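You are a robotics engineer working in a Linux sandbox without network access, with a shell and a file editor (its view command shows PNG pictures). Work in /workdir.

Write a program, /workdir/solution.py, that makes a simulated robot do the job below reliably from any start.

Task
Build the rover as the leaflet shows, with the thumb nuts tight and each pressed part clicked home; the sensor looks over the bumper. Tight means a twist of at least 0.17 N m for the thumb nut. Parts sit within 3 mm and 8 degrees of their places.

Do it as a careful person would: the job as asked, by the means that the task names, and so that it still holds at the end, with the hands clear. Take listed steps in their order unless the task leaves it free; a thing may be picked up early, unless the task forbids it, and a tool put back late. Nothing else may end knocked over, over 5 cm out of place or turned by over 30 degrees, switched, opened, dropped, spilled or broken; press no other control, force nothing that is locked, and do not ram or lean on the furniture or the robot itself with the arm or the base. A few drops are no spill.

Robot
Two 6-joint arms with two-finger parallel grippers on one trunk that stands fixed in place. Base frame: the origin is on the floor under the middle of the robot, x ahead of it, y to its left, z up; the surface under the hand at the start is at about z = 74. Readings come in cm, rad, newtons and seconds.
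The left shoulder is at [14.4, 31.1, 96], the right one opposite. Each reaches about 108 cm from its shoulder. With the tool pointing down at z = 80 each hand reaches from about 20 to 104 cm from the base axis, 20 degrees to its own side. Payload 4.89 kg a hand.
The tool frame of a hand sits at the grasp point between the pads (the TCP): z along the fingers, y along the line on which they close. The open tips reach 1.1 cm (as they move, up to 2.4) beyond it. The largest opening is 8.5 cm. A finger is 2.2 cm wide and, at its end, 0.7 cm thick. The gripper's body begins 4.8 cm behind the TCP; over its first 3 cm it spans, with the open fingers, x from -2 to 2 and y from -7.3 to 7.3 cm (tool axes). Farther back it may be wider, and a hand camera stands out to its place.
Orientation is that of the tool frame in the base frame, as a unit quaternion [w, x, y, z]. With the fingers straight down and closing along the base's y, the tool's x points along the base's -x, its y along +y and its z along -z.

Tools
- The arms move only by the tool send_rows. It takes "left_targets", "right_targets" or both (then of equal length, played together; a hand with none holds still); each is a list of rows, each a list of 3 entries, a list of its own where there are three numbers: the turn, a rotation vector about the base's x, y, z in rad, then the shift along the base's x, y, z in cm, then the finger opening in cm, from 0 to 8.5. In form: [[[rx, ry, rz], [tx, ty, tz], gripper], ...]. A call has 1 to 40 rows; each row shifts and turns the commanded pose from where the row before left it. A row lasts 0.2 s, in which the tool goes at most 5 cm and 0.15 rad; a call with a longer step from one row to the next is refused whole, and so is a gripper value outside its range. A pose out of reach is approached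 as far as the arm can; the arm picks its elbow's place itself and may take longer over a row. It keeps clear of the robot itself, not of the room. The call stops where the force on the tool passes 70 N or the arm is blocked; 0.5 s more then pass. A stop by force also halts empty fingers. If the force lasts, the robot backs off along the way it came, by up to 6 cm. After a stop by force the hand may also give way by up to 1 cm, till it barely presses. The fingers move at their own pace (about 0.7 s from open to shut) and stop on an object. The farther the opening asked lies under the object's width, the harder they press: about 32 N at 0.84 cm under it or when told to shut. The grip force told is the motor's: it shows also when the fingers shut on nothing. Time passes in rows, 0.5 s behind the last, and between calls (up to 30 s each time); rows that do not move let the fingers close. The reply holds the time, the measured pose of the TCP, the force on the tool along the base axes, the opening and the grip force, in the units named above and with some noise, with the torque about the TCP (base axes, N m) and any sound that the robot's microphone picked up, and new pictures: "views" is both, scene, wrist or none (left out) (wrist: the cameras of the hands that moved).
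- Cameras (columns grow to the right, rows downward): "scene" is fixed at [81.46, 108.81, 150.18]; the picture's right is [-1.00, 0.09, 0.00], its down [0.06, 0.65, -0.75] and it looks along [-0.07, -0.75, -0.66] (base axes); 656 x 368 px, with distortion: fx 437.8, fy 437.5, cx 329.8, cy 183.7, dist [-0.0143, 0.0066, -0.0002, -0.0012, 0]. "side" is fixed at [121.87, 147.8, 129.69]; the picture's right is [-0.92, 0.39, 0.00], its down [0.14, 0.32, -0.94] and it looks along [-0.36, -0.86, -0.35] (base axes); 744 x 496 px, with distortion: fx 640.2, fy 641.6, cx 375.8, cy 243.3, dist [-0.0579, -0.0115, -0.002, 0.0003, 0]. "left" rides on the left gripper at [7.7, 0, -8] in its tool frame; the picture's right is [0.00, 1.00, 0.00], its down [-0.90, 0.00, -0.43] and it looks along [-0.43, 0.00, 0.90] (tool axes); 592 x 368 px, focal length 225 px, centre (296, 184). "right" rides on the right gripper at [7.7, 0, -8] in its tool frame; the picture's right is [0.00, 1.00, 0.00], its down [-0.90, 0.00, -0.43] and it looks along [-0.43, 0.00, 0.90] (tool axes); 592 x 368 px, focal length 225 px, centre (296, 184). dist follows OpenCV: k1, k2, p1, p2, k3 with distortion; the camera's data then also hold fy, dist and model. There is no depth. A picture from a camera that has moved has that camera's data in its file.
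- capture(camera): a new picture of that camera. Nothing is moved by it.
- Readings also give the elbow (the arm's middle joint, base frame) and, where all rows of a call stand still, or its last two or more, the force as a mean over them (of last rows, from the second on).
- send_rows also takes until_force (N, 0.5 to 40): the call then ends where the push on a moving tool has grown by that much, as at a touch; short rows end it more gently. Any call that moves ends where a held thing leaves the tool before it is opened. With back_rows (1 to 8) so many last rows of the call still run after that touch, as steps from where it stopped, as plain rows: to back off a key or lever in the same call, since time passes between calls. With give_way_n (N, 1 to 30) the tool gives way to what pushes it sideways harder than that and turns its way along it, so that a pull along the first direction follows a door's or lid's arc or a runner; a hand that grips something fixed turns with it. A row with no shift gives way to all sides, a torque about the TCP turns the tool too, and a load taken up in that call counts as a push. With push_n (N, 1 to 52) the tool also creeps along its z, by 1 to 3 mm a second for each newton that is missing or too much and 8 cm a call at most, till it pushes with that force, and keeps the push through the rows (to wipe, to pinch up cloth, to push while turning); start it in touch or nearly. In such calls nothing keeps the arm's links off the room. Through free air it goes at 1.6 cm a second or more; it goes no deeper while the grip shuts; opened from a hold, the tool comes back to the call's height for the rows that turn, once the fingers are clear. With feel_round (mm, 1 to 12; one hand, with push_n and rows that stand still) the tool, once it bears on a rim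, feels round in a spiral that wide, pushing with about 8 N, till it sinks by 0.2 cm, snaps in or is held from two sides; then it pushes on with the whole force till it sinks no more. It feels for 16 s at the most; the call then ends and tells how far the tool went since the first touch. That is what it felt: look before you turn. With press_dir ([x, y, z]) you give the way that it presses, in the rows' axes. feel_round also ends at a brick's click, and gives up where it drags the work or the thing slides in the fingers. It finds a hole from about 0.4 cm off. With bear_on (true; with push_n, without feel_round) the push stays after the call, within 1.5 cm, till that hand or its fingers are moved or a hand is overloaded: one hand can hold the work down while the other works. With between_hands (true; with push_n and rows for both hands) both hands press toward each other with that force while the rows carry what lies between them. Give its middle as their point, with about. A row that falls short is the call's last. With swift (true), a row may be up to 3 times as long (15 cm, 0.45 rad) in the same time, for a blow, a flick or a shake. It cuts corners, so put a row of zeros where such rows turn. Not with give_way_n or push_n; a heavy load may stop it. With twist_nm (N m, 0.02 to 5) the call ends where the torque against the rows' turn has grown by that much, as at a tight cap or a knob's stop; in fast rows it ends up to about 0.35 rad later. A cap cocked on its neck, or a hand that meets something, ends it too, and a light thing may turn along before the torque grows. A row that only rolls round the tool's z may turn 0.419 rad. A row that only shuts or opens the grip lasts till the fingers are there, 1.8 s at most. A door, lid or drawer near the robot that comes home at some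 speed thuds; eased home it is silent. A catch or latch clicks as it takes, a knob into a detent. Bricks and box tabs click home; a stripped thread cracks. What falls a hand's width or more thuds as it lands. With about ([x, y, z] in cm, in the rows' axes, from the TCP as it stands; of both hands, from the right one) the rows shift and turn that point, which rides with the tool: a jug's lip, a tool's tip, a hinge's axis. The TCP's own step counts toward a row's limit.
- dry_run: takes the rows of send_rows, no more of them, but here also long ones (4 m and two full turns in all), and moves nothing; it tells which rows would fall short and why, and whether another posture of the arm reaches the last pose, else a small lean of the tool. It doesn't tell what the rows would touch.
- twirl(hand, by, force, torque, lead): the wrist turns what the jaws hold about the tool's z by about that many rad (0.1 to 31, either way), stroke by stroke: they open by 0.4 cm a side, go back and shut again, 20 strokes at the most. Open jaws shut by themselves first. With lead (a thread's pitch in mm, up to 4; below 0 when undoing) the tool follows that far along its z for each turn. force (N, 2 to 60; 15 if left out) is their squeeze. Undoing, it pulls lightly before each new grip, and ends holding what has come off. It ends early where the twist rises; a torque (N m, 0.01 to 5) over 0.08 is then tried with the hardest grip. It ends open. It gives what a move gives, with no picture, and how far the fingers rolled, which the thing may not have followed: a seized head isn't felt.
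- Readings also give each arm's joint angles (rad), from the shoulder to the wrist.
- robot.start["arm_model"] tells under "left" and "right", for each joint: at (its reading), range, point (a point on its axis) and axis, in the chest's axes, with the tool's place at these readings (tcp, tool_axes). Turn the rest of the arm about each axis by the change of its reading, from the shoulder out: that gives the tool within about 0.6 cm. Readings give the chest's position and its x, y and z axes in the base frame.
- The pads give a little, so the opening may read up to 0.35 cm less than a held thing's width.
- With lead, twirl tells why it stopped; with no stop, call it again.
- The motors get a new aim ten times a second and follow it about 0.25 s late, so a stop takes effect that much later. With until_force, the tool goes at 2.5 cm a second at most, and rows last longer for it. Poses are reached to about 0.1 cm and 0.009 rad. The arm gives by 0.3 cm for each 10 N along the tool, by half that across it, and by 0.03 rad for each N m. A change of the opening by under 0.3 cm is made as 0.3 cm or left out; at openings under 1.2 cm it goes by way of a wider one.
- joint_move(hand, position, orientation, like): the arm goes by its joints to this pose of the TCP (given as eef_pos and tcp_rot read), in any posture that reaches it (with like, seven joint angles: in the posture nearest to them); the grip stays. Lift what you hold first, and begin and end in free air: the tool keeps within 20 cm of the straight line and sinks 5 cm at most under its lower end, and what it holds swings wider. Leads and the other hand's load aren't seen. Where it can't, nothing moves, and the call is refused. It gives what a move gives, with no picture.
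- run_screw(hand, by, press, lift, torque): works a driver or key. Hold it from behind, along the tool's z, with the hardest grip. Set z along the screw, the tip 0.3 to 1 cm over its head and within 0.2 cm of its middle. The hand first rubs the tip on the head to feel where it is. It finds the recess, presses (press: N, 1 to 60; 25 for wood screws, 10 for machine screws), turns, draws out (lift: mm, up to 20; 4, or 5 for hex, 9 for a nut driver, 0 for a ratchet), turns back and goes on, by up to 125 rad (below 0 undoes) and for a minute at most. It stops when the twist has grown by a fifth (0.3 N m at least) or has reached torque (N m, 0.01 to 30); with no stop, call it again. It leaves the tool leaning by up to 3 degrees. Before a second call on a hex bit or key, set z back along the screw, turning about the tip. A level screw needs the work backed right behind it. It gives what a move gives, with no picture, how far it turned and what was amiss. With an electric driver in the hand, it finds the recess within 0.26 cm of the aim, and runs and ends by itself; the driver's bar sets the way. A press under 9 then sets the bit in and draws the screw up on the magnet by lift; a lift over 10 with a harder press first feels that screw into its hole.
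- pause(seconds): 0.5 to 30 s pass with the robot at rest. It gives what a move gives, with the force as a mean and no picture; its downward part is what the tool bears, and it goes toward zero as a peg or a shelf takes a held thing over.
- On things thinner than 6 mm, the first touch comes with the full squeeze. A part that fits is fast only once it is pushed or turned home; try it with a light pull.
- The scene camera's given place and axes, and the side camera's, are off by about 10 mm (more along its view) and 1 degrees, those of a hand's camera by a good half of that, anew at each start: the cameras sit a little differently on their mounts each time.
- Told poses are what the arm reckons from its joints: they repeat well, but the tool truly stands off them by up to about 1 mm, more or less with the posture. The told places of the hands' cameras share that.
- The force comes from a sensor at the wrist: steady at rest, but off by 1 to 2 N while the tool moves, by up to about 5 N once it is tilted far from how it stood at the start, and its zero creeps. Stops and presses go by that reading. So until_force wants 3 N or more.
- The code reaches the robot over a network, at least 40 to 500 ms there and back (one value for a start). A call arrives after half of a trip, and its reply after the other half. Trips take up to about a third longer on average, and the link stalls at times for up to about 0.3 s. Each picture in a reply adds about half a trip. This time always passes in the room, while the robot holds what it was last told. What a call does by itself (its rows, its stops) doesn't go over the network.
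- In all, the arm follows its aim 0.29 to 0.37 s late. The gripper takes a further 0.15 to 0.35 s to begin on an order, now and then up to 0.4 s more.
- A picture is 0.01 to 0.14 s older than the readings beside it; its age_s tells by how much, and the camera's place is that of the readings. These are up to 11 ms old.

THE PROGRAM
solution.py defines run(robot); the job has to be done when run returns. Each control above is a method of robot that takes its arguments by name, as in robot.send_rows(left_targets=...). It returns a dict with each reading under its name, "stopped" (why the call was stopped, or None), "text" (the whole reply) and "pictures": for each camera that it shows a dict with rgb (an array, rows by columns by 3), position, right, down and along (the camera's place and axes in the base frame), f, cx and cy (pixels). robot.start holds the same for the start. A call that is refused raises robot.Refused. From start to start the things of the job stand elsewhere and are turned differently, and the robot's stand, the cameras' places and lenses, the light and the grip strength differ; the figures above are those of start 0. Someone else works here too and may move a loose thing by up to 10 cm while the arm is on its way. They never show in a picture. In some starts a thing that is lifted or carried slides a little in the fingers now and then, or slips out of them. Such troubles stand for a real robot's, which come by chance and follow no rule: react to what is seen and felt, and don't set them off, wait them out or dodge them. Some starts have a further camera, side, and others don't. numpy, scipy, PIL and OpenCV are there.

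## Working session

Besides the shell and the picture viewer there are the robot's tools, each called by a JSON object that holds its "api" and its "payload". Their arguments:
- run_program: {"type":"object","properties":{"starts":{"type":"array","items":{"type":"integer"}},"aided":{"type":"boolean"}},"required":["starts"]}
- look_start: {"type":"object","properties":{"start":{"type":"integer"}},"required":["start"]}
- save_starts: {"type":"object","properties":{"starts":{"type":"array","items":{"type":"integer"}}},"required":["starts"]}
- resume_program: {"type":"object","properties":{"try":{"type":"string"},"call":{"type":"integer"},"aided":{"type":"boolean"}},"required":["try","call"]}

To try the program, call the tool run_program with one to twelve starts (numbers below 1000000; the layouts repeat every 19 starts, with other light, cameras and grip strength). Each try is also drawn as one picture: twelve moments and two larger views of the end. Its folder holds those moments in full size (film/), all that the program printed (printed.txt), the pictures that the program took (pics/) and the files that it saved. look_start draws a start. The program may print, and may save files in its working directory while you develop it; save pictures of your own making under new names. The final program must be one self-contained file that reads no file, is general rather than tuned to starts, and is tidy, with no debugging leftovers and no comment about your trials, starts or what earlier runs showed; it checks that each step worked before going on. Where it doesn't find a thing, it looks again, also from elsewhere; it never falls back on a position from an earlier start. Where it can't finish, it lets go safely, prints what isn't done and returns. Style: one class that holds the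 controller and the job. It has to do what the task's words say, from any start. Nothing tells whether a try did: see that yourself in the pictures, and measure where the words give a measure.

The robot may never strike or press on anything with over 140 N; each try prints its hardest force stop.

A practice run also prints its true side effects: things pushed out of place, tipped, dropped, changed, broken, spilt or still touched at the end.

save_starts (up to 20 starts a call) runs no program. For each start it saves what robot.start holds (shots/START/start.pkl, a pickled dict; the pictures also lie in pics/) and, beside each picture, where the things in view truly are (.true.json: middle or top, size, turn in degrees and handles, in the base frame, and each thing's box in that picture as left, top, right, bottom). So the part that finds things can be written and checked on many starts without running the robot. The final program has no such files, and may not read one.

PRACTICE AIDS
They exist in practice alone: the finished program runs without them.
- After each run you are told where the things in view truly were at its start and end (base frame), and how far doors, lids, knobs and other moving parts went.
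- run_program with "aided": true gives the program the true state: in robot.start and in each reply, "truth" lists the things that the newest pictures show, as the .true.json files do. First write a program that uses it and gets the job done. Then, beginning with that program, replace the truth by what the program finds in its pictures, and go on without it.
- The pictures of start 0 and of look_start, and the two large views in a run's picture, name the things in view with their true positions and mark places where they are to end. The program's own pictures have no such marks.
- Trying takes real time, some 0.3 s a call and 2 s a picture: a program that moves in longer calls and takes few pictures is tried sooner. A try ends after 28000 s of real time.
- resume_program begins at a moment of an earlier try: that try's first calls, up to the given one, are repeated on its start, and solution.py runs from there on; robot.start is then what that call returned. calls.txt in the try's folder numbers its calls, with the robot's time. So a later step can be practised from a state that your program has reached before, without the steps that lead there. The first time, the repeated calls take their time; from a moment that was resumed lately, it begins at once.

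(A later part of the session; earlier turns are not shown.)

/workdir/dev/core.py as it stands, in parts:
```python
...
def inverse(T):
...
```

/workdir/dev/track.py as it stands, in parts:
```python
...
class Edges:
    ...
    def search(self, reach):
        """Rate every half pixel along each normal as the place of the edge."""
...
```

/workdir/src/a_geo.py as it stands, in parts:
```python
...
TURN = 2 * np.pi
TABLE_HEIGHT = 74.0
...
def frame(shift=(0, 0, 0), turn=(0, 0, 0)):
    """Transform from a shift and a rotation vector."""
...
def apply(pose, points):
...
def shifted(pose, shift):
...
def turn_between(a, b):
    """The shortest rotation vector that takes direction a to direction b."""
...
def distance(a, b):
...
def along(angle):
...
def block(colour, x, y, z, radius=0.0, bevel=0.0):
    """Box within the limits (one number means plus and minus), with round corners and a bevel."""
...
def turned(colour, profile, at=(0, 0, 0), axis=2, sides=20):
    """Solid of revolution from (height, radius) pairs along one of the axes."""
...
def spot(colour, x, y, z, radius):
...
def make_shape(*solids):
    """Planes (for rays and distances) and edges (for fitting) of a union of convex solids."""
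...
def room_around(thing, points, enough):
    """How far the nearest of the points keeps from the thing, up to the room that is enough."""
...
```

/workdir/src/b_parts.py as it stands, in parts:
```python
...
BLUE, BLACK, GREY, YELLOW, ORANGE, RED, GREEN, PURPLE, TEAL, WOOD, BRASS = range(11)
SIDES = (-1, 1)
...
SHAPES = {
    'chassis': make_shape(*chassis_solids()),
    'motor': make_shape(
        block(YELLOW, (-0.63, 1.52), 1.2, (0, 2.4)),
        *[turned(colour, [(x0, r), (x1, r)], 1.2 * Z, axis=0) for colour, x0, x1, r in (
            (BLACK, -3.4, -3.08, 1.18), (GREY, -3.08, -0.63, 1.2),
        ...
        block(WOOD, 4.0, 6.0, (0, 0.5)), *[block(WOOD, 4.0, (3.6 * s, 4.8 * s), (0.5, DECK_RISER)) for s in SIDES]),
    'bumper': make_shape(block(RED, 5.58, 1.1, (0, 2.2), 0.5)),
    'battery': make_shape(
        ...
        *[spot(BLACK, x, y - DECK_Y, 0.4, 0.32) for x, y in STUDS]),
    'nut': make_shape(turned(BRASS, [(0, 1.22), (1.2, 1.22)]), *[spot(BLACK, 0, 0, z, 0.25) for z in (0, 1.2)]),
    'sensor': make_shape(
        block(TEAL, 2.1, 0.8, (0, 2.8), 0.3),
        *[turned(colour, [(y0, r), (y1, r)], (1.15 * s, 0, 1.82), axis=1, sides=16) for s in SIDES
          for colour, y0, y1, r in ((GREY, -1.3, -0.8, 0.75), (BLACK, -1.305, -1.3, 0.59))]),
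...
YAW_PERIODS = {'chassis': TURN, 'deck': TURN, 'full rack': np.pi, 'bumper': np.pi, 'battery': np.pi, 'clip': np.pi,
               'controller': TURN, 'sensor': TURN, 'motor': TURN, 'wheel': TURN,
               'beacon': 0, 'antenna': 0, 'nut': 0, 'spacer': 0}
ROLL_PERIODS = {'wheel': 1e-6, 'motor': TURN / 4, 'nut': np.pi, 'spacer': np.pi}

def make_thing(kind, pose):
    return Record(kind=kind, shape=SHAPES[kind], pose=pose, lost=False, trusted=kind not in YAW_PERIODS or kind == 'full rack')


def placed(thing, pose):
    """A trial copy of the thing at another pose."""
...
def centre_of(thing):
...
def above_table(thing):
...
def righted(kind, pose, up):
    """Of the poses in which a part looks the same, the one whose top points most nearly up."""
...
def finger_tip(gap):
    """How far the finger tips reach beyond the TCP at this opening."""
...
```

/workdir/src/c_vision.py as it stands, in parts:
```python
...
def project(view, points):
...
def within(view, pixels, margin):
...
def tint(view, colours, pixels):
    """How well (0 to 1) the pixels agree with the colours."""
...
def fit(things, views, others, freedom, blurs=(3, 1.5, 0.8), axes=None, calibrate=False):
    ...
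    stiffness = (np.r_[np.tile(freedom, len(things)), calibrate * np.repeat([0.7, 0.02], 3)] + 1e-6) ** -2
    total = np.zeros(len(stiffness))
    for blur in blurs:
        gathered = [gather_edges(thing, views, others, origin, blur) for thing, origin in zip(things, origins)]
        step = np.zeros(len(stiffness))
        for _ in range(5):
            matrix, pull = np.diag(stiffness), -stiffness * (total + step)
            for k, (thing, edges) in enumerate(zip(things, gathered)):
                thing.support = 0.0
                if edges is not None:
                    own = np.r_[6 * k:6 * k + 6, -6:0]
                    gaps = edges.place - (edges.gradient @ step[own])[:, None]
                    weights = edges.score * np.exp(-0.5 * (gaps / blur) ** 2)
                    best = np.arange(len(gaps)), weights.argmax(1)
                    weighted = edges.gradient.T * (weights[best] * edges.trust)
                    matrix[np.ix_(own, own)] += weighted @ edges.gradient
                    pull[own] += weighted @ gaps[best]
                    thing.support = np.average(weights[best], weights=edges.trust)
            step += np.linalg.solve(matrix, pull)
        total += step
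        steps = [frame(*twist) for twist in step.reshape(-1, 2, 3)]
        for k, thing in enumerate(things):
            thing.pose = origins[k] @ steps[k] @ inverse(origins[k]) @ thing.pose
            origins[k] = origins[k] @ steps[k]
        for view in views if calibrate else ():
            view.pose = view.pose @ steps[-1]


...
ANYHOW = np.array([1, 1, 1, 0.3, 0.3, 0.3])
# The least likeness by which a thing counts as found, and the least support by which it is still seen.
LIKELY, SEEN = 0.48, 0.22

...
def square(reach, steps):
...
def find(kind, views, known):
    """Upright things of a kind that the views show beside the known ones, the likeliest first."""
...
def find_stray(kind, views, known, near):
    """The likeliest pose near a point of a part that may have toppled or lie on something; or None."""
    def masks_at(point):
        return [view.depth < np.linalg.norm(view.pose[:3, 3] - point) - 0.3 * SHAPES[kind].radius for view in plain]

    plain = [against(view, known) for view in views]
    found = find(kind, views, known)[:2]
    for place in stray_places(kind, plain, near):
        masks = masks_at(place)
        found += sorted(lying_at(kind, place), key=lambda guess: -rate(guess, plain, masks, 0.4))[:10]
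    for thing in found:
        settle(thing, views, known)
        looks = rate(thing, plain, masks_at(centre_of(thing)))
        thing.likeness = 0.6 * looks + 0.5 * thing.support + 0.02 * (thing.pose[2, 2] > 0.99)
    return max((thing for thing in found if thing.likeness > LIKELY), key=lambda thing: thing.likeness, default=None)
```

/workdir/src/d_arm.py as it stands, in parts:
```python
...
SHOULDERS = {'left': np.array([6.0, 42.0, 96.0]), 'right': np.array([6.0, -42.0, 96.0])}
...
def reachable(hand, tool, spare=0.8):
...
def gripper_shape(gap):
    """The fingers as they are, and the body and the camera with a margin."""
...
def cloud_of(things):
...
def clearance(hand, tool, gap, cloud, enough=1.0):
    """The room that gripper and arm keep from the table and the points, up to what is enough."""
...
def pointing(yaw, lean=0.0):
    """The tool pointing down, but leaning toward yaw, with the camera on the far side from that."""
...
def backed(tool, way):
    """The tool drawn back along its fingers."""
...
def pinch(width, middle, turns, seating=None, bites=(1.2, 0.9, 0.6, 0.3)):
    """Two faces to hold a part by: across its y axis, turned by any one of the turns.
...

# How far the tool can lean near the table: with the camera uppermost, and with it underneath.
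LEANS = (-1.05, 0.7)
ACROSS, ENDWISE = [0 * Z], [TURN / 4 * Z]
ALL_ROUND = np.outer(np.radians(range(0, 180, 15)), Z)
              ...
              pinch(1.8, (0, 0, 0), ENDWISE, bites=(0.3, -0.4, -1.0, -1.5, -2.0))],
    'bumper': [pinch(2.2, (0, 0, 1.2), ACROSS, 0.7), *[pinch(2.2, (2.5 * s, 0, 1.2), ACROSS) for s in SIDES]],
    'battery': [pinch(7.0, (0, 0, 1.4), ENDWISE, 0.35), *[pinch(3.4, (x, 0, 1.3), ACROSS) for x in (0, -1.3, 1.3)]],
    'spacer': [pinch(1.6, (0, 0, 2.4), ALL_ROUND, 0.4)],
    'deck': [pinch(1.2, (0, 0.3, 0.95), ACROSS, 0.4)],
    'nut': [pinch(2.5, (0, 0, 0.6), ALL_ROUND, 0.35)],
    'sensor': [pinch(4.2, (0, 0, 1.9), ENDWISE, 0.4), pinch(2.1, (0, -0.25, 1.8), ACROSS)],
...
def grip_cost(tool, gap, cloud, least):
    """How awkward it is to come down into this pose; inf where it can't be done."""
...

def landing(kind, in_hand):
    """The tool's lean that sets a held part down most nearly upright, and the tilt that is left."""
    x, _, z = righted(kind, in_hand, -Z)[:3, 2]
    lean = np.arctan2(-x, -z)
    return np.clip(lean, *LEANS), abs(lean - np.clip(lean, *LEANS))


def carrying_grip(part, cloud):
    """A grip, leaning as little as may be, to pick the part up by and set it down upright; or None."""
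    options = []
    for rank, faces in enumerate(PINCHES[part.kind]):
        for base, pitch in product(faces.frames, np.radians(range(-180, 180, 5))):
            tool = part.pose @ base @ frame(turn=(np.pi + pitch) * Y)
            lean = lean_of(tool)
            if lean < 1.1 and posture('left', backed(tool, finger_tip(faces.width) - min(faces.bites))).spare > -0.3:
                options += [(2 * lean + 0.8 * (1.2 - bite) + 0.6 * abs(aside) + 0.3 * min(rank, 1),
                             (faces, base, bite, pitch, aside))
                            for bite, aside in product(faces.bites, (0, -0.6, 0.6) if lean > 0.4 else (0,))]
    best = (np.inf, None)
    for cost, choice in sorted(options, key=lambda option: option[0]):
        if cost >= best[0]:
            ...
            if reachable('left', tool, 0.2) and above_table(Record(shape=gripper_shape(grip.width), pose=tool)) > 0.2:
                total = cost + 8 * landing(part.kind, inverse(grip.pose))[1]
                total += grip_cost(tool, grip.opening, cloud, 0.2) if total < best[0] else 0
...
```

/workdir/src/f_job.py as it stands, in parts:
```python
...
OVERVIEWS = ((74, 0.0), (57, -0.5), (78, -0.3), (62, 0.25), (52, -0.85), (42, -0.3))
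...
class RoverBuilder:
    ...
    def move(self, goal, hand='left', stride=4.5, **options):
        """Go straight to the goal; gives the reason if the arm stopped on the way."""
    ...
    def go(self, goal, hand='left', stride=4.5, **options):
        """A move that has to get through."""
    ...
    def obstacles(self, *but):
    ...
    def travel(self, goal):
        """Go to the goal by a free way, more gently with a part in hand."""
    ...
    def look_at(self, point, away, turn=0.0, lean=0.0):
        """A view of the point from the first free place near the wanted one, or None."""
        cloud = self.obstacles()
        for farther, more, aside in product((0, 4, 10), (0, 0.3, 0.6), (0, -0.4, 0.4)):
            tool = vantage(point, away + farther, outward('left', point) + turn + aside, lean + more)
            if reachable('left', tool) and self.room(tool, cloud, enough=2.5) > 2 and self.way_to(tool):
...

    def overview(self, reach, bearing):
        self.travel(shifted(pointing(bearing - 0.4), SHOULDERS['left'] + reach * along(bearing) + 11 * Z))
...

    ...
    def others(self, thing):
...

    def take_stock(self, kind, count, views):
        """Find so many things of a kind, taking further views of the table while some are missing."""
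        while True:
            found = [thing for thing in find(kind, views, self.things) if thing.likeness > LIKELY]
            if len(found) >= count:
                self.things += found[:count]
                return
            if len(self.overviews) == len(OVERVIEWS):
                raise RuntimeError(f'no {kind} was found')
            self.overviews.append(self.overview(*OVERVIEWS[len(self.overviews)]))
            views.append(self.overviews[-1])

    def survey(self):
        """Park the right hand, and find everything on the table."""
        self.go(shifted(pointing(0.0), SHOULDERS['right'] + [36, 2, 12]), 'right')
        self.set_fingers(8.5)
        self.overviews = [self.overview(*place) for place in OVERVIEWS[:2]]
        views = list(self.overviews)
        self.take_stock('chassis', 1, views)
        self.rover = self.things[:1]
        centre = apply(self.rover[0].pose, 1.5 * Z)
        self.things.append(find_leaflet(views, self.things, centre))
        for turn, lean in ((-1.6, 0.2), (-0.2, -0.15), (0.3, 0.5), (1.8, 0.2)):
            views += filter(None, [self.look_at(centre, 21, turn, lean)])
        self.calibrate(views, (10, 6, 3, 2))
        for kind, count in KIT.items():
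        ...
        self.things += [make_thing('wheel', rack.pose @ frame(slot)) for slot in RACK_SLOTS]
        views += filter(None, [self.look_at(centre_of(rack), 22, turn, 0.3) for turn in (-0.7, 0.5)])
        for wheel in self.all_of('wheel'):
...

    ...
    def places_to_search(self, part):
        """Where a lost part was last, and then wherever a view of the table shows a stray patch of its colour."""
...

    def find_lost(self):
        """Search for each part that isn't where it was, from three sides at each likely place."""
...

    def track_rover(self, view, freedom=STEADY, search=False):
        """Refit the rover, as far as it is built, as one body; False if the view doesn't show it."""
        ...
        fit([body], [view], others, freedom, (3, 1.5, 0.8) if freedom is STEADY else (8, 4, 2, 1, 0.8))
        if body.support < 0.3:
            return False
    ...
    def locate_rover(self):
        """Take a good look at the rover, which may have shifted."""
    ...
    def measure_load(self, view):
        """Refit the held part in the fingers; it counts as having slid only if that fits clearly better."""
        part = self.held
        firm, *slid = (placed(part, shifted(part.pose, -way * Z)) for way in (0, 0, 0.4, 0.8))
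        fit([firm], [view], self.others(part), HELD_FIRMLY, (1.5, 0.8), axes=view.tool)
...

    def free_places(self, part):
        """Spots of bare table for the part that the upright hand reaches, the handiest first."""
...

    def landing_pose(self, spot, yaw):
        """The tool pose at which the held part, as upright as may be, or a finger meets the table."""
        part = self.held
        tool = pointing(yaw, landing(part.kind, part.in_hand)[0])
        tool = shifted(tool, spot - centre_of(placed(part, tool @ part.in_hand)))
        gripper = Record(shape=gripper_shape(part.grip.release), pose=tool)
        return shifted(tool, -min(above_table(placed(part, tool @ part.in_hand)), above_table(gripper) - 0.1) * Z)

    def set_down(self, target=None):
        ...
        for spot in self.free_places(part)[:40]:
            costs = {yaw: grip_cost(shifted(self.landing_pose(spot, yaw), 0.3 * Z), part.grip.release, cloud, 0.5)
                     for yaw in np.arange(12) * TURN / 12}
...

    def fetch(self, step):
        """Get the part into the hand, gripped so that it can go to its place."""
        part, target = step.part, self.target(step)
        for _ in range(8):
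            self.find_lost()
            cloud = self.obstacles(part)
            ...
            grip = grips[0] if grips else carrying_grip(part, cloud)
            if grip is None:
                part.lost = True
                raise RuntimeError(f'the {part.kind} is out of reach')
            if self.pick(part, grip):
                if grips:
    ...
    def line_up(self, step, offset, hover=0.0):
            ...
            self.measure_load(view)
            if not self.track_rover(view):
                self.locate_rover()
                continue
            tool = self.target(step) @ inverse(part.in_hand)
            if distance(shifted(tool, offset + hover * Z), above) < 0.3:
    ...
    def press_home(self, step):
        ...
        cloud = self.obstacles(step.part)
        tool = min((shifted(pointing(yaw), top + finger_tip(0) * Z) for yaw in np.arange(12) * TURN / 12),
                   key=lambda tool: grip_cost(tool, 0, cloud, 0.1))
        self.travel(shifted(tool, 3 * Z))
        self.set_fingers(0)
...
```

View /tmp/a.png

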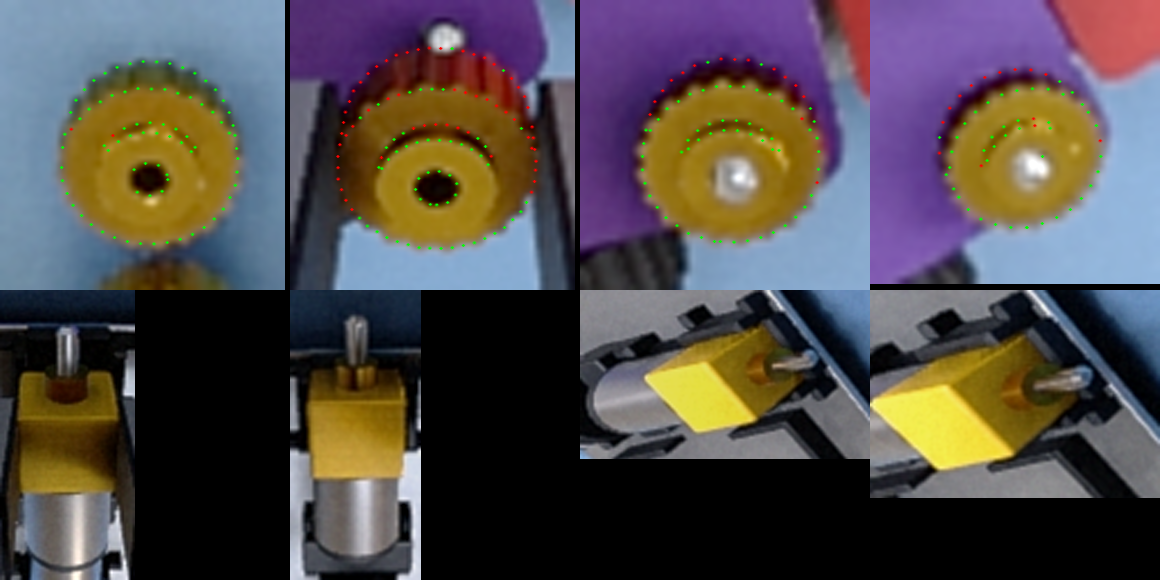

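```bash
cd /workdir; grep -h "sink" runs/021*/log.txt | awk '{k=$2; v=$3; a[k]=a[k]" "v} END{for(k in a) print k":"a[k]}' | cut -c1-260; python3 - <<'E'
def sub(f,*pairs):
    s=open(f).read()
    for a,b in zip(pairs[::2],pairs[1::2]):
        assert s.count(a)==1,(f,a,s.count(a)); s=s.replace(a,b)
    open(f,'w').write(s)
def between(f,a,b,new):
    s=open(f).read(); i=s.index(a); j=s.index(b,i); open(f,'w').write(s[:i]+new+s[j:])
sub('src/b_parts.py',
"""    'nut': make_shape(turned(BRASS, [(0, 1.22), (1.2, 1.22)]), *[spot(BLACK, 0, 0, z, 0.25) for z in (0, 1.2)]),
""","""    'nut': make_shape(
        turned(BRASS, [(0.3, 1.22), (1.2, 1.22)]), turned(BRASS, [(0, 0.7), (0.3, 0.7)]),
        *[spot(BLACK, 0, 0, z, 0.25) for z in (0, 1.2)]),
""",
"make_shape(block(RED, 5.58, 1.1, (0, 2.2), 0.5)),","make_shape(block(RED, 5.58, 1.1, (0, 2.2), 0.5), *[spot(BLACK, 3.0 * s, 0, 0, 0.35) for s in SIDES]),",
"'motor': TURN / 4, 'nut': np.pi, 'spacer'","'motor': TURN / 4, 'spacer'",
"""    return Record(kind=kind, shape=SHAPES[kind], pose=pose, lost=False, trusted=kind not in YAW_PERIODS or kind == 'full rack')
""","""    return Record(kind=kind, shape=SHAPES[kind], pose=pose, lost=False,
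                  trusted=kind in ('leaflet', 'riser', 'full rack'))
""")
sub('src/c_vision.py',
"""# The least likeness by which a thing counts as found, and the least support by which it is still seen.
LIKELY, SEEN = 0.48, 0.22""","""# The likeness by which a thing is found beyond doubt, and the least one if nothing better turns up.
LIKELY, POSSIBLE = 0.52, 0.3
# The least support by which a thing is still seen.
SEEN = 0.2""",
"                thing.support = 0.0\n","                thing.support = thing.evidence = 0.0\n",
"""                    thing.support = np.average(weights[best], weights=edges.trust)
""","""                    thing.support = np.average(weights[best], weights=edges.trust)
                    thing.evidence = (weights[best] - SEEN) @ edges.trust
""",
"    return max((thing for thing in found if thing.likeness > LIKELY), key=lambda thing: thing.likeness, default=None)",
"""    found = [thing for thing in found if thing.likeness > POSSIBLE]
    return max(found, key=lambda thing: thing.likeness, default=None)""")
sub('src/d_arm.py',
"""# How far the tool can lean near the table: with the camera uppermost, and with it underneath.
LEANS = (-1.05, 0.7)
""","""# How far the tool can tilt near the table: at all, and with the camera underneath.
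MOST_TILT, MOST_TILT_ON_CAMERA = 1.05, 0.7
""",
"""pinch(2.2, (0, 0, 1.2), ACROSS, 0.7), *[pinch(2.2, (2.5 * s, 0, 1.2), ACROSS) for s in SIDES]],""",
"""pinch(2.2, (0, 0, 1.2), ACROSS, 0.7),
               *[pinch(2.2, (x, 0, 1.1), [0 * X, TURN / 4 * X], bites=(0.7, 0.3, -0.1)) for x in (0, -2.5, 2.5)]],""",
"""    'nut': [pinch(2.5, (0, 0, 0.6), ALL_ROUND, 0.35)],""","""    'nut': [pinch(2.5, (0, 0, 0.75), ALL_ROUND, 0.5, bites=(0.9, 0.6, 0.3, 0.1))],""",
"total = cost + 8 * landing(part.kind, inverse(grip.pose))[1]","total = cost + 4 * landing(part.kind, inverse(grip.pose), grip.width)[0]",
"if lean < 1.1 and","if lean < MOST_TILT + 0.05 and")
between('src/d_arm.py','def landing(','def carrying_grip','''def landing(kind, in_hand, gap):
    """How a held part can be set down on its foot, or else on a side: the cost, and the tool's tilt."""
    axes, size = righted(kind, in_hand, -Z)[:3, :3], np.ptp(SHAPES[kind].corners, axis=0)
    options = []
    for top in np.vstack([np.eye(3), -np.eye(3)]):
        wanted = turn_between(axes @ top, -Z)
        tilt = wanted / max(1, np.linalg.norm(wanted) / MOST_TILT, -wanted[1] / MOST_TILT_ON_CAMERA)
        tool = pointing(0.0) @ frame(turn=tilt)
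        up = tool[2, :3] @ axes / size
        if up @ top > 1.2 * np.abs(up - top * (up @ top)).max():
            fall = (above_table(Record(shape=SHAPES[kind], pose=tool @ in_hand))
                    - above_table(Record(shape=gripper_shape(gap), pose=tool)))
            options.append((np.arccos(top[2]) + 2 * np.linalg.norm(wanted - tilt) + max(fall, 0), tilt))
    return min(options, key=lambda option: option[0], default=(TURN, np.zeros(3)))


''')
open('src/d_arm.py','a').write('''def touching(point, cloud):
    """The handiest tool pose in which the shut finger tips rest on the point; or None."""
    best = (np.inf, None)
    for lean, yaw in product((0, 0.35, -0.35, 0.7, -0.7, -MOST_TILT), np.arange(24) * TURN / 24):
        tool = pointing(yaw, lean)
        tool = shifted(tool, point - apply(tool, [1.1 * np.sign(lean), 0, finger_tip(0)]))
        if 4 * abs(lean) < best[0]:
            best = min(best, (4 * abs(lean) + grip_cost(tool, 0, cloud, 0.1), tool), key=lambda option: option[0])
    return best[1]


def summit(part):
    """Of the highest points of a part, the one most nearly over its centre."""
    points = cloud_of([part])
    points = points[points[:, 2] > points[:, 2].max() - 0.1]
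    return points[np.linalg.norm((points - centre_of(part))[:, :2], axis=1).argmin()]


def drag_for(part, tool, cloud, on_top):
    """The level shift that drags the part, with the tool on it, into the open and within reach; or None."""
    def merit(shift):
        reach = np.linalg.norm((centre_of(part) + shift - SHOULDERS['left'])[:2])
        return room(shift) - 0.4 * max(reach - 90, 0) - 0.05 * np.linalg.norm(shift)

    def room(shift):
        return room_around(placed(part, shifted(part.pose, shift)), cloud, 5)

    best, least = (merit(0 * Z) + 0.3, None), min(room(0 * Z) - 0.15, 0.4)
    for angle in np.arange(24) * TURN / 24:
        for shift in np.outer(np.arange(1, 13), along(angle)):
            hand = shifted(tool, shift)
            if (room(shift) < least or not on_top(centre_of(part) + shift)
                    or not reachable('left', hand, 0.2) or clearance('left', hand, 0, cloud) < 0.1):
                break
            best = max(best, (merit(shift), shift), key=lambda option: option[0])
    return best[1]


''')
f='src/f_job.py'
sub(f,"""        for farther, more, aside in product((0, 4, 10), (0, 0.3, 0.6), (0, -0.4, 0.4)):
""","""        changes = product((0, 4, 10, 16), (0, 0.3, 0.6, 0.8), (0, -0.4, 0.4, -turn / 2, -turn))
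        for farther, more, aside in sorted(changes, key=lambda change: np.abs(change) @ [0.3, 2, 1.5]):
""",
"""    def overview(self, reach""","""    def look_around(self, point, away, sides):
        \"\"\"Views of the point from as many as possible of the sides, each a turn and a lean.\"\"\"
        return list(filter(None, [self.look_at(point, away, *side) for side in sides]))

    def overview(self, reach""",
"""        for turn, lean in ((-1.6, 0.2), (-0.2, -0.15), (0.3, 0.5), (1.8, 0.2)):
            views += filter(None, [self.look_at(centre, 21, turn, lean)])
""","""        views += self.look_around(centre, 21, ((-1.6, 0.2), (-0.2, -0.15), (0.3, 0.5), (1.8, 0.2)))
""",
"views += filter(None, [self.look_at(centre_of(rack), 22, turn, 0.3) for turn in (-0.7, 0.5)])","views += self.look_around(centre_of(rack), 22, ((-0.7, 0.3), (0.5, 0.3)))",
"if body.support < 0.3:","if body.support < SEEN:",
"""            if not self.track_rover(view):
                self.locate_rover()
                continue
""","""            if not self.track_rover(view) and not located:
                self.locate_rover()
                located = True
                continue
""",
"""        part = self.held
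        for _ in range(4):""","""        part, located = self.held, False
        for _ in range(4):""",
"""        tool = pointing(yaw, landing(part.kind, part.in_hand)[0])
""","""        tool = pointing(yaw) @ frame(turn=landing(part.kind, part.in_hand, part.grip.width)[1])
""",
"gripper = Record(shape=gripper_shape(part.grip.release), pose=tool)","gripper = Record(shape=gripper_shape(part.grip.width), pose=tool)",
"above_table(gripper) - 0.1) * Z)","above_table(gripper)) * Z)",
"grip_cost(shifted(self.landing_pose(spot, yaw), 0.3 * Z), part.grip.release, cloud, 0.5)","grip_cost(shifted(self.landing_pose(spot, yaw), 0.6 * Z), part.grip.release, cloud, 0.5)",
"""            if grip is None:
                part.lost = True
                raise RuntimeError(f'the {part.kind} is out of reach')
            if self.pick""","""            if grip is None:
                self.drag(part)
            elif self.pick""",
"for _ in range(8):\n            self.find_lost()","for _ in range(10):\n            self.find_lost()",
"""    def fetch(self, step):""","""    def drag(self, part):
        \"\"\"Slide a part that can't be gripped where it lies into the open, with the finger tips on its top.\"\"\"
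        cloud = self.obstacles(part)
        tool = touching(summit(part), cloud)
        shift = None if tool is None else drag_for(part, tool, cloud, lambda point: self.over_table(point, 3))
        if shift is None:
            part.lost = True
            raise RuntimeError(f'the {part.kind} is out of reach')
        self.opening['left'] = 0
        self.travel(backed(tool, 3))
        part.lost = True
        self.go(shifted(tool, 0.7 * Z), stride=1.0, until_force=5)
        self.move(shifted(tool, -0.6 * Z), stride=0.25, until_force=4)
        self.move(shifted(self.aim['left'], shift), stride=0.3, push_n=5, press_dir=[0, 0, -1])
        self.aim['left'] = self.tool()
        self.go(shifted(self.tool(), 4 * Z), stride=1.5)
        part.pose = shifted(part.pose, shift)

    def fetch(self, step):""",
"""        tool = min((shifted(pointing(yaw), top + finger_tip(0) * Z) for yaw in np.arange(12) * TURN / 12),
                   key=lambda tool: grip_cost(tool, 0, cloud, 0.1))
""","""        tool = min((shifted(pointing(yaw), top + finger_tip(0) * Z) for yaw in np.arange(12) * TURN / 12),
                   key=lambda tool: grip_cost(tool, 0, cloud, 0.1))
""")
between(f,"    def take_stock","    def survey",'''    def take_stock(self, kind, count, views):
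        """Find so many things of a kind; while in doubt, look closer at the candidates, and then farther afield."""
        inspected = []
        while True:
            found = [thing for thing in find(kind, views, self.things) if thing.likeness > 0.2][:count + 1]
            weakest, rival = ([thing.likeness for thing in found] + [0] * (count + 1))[count - 1:count + 1]
            doubtful = [centre_of(thing) for thing in found if thing.likeness < max(LIKELY, rival + 0.15) and self.rover
                        and all(np.linalg.norm(centre_of(thing) - place) > 4 for place in inspected)]
            if weakest > max(LIKELY, rival + 0.15):
                break
            if doubtful:
                inspected.append(doubtful[0])
                views += self.look_around(doubtful[0], 23, [(0, 0)])
            elif len(self.overviews) < len(OVERVIEWS) and weakest < rival + 0.3:
                self.overviews.append(self.overview(*OVERVIEWS[len(self.overviews)]))
                views.append(self.overviews[-1])
            elif weakest > POSSIBLE:
                break
            else:
                raise RuntimeError(f'no {kind} was found')
        self.things += found[:count]

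''')
between(f,"    def find_lost","    def track_rover",'''    def search(self, part):
        """The best find of a lost part: seen from above at the likely places, and then closely from all round."""
        best = None
        for place in self.places_to_search(part):
            found = None
            for away, sides in ((25, ((-1.3, 0), (0, 0), (1.3, 0))), (18, ((2, 0.35), (0, 0.35), (-2, 0.35)))):
                views = self.look_around(place, away, sides)
                found = find_stray(part.kind, views, self.others(part), place) if len(views) > 1 else found
                if not found:
                    break
                place = centre_of(found)
            if found and (best is None or found.likeness > best.likeness):
                best = found
                if best.likeness > LIKELY:
                    break
        return best

    def find_lost(self):
        """Search for each part that isn't where it was."""
        for part in [thing for thing in self.things if thing.lost]:
            found = self.search(part)
            if found is None:
                raise RuntimeError(f'the {part.kind} was not found again')
            part.pose, part.lost, part.trusted = found.pose, False, distance(found.pose, part.pose) < 0.3

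''')
between(f,"    def free_places","    def landing_pose",'''    def over_table(self, points, margin):
        """Whether the first views showed table top under the points and this far around them."""
        around = (points * [1, 1, 0] + TABLE_HEIGHT * Z)[..., None, :] + square(margin, 4)
        table = np.zeros(around.shape[:-1], bool)
        for view in self.overviews:
            pixels = project(view, around)
            table |= within(view, pixels, 0) & (tint(view, BLUE, pixels) > 0.5)
        return table.mean(-1) > 0.9

    def free_places(self, part):
        """Spots of bare table for the part that the upright hand reaches, the handiest first."""
        spots = SHOULDERS['left'] * [1, 1, 0] + TABLE_HEIGHT * Z + square(86, 58)
        reach = np.linalg.norm(spots[:, :2] - SHOULDERS['left'][:2], axis=1)
        cloud = self.obstacles()
        spots = [spot for spot in spots[(reach > 45) & (reach < 86) & self.over_table(spots, 6)]
                 if np.linalg.norm((cloud - spot)[:, :2], axis=1).min() > 5]
        ends = np.array([centre_of(part), centre_of(self.rover[0])])
        return sorted(spots, key=lambda spot: np.linalg.norm(ends - spot, axis=1).sum())

''')
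E
```

```text
battery: -0.04 -0.06 0.74 0.71 -0.03 0.71 0.70 -0.07 0.74 0.71 -0.06 0.75 -0.05 -0.06 -0.01
clip: 0.05 0.60 0.08 0.05 0.07 0.07 0.03 0.06 0.66 0.58 0.08 0.07 0.07 0.08 0.09 0.59 0.05 0.69 0.07 0.06 0.57 0.05 1.17 1.11 0.07 0.57 0.05 0.75 0.75 0.07 0.05
spacer: -0.05 -0.06 -0.06 -0.04 -0.02 -0.06 -0.01 -0.04 0.04 -0.05 -0.09 -0.07 -0.05 -0.03 -0.02 -0.04 -0.05 -0.05 -0.04 -0.06 -0.05 -0.04 -0.06 -0.05
nut: 0.88 0.88 -0.07 -0.09 -0.06 0.87 -0.41 -0.01 -0.05 -0.04 -0.10 -0.08 -0.07 -0.05 -0.05 -0.04 -0.05 -0.06 -0.03 -0.06 0.86 -0.09 -0.07
motor: 1.14 1.06 -0.03 -0.01 0.01 0.96 -0.01 -0.04 1.01 0.04 -0.02 -0.03 1.02 -0.02 1.01 0.01 -0.02 0.99 -0.03 1.04 -0.01 1.19 1.18 -0.02 0.00 0.02 0.98 -0.02 1.09 0.02 0.98 -0.02 1.04 1.03 -0.03 0.93 -0.00
bumper: 0.10 0.08 0.15 0.11 0.09 0.08 0.10 0.11 1.00 0.12 1.02 0.12
antenna: 0.80 0.76 0.10 0.13 0.07 0.79 0.11 0.39 0.39 0.39 1.15 1.15 0.40 1.16 1.16 0.38 0.11
sensor: 0.06 0.10 0.08 0.75 0.09 0.11
deck: -0.03 -0.04 -0.01 -0.00 -0.03 -0.02 -0.04
controller: 0.13 0.11 0.14 0.13 0.14
beacon: 0.77 0.73 0.13 0.12 0.10 0.75 0.11 0.74 0.10
```

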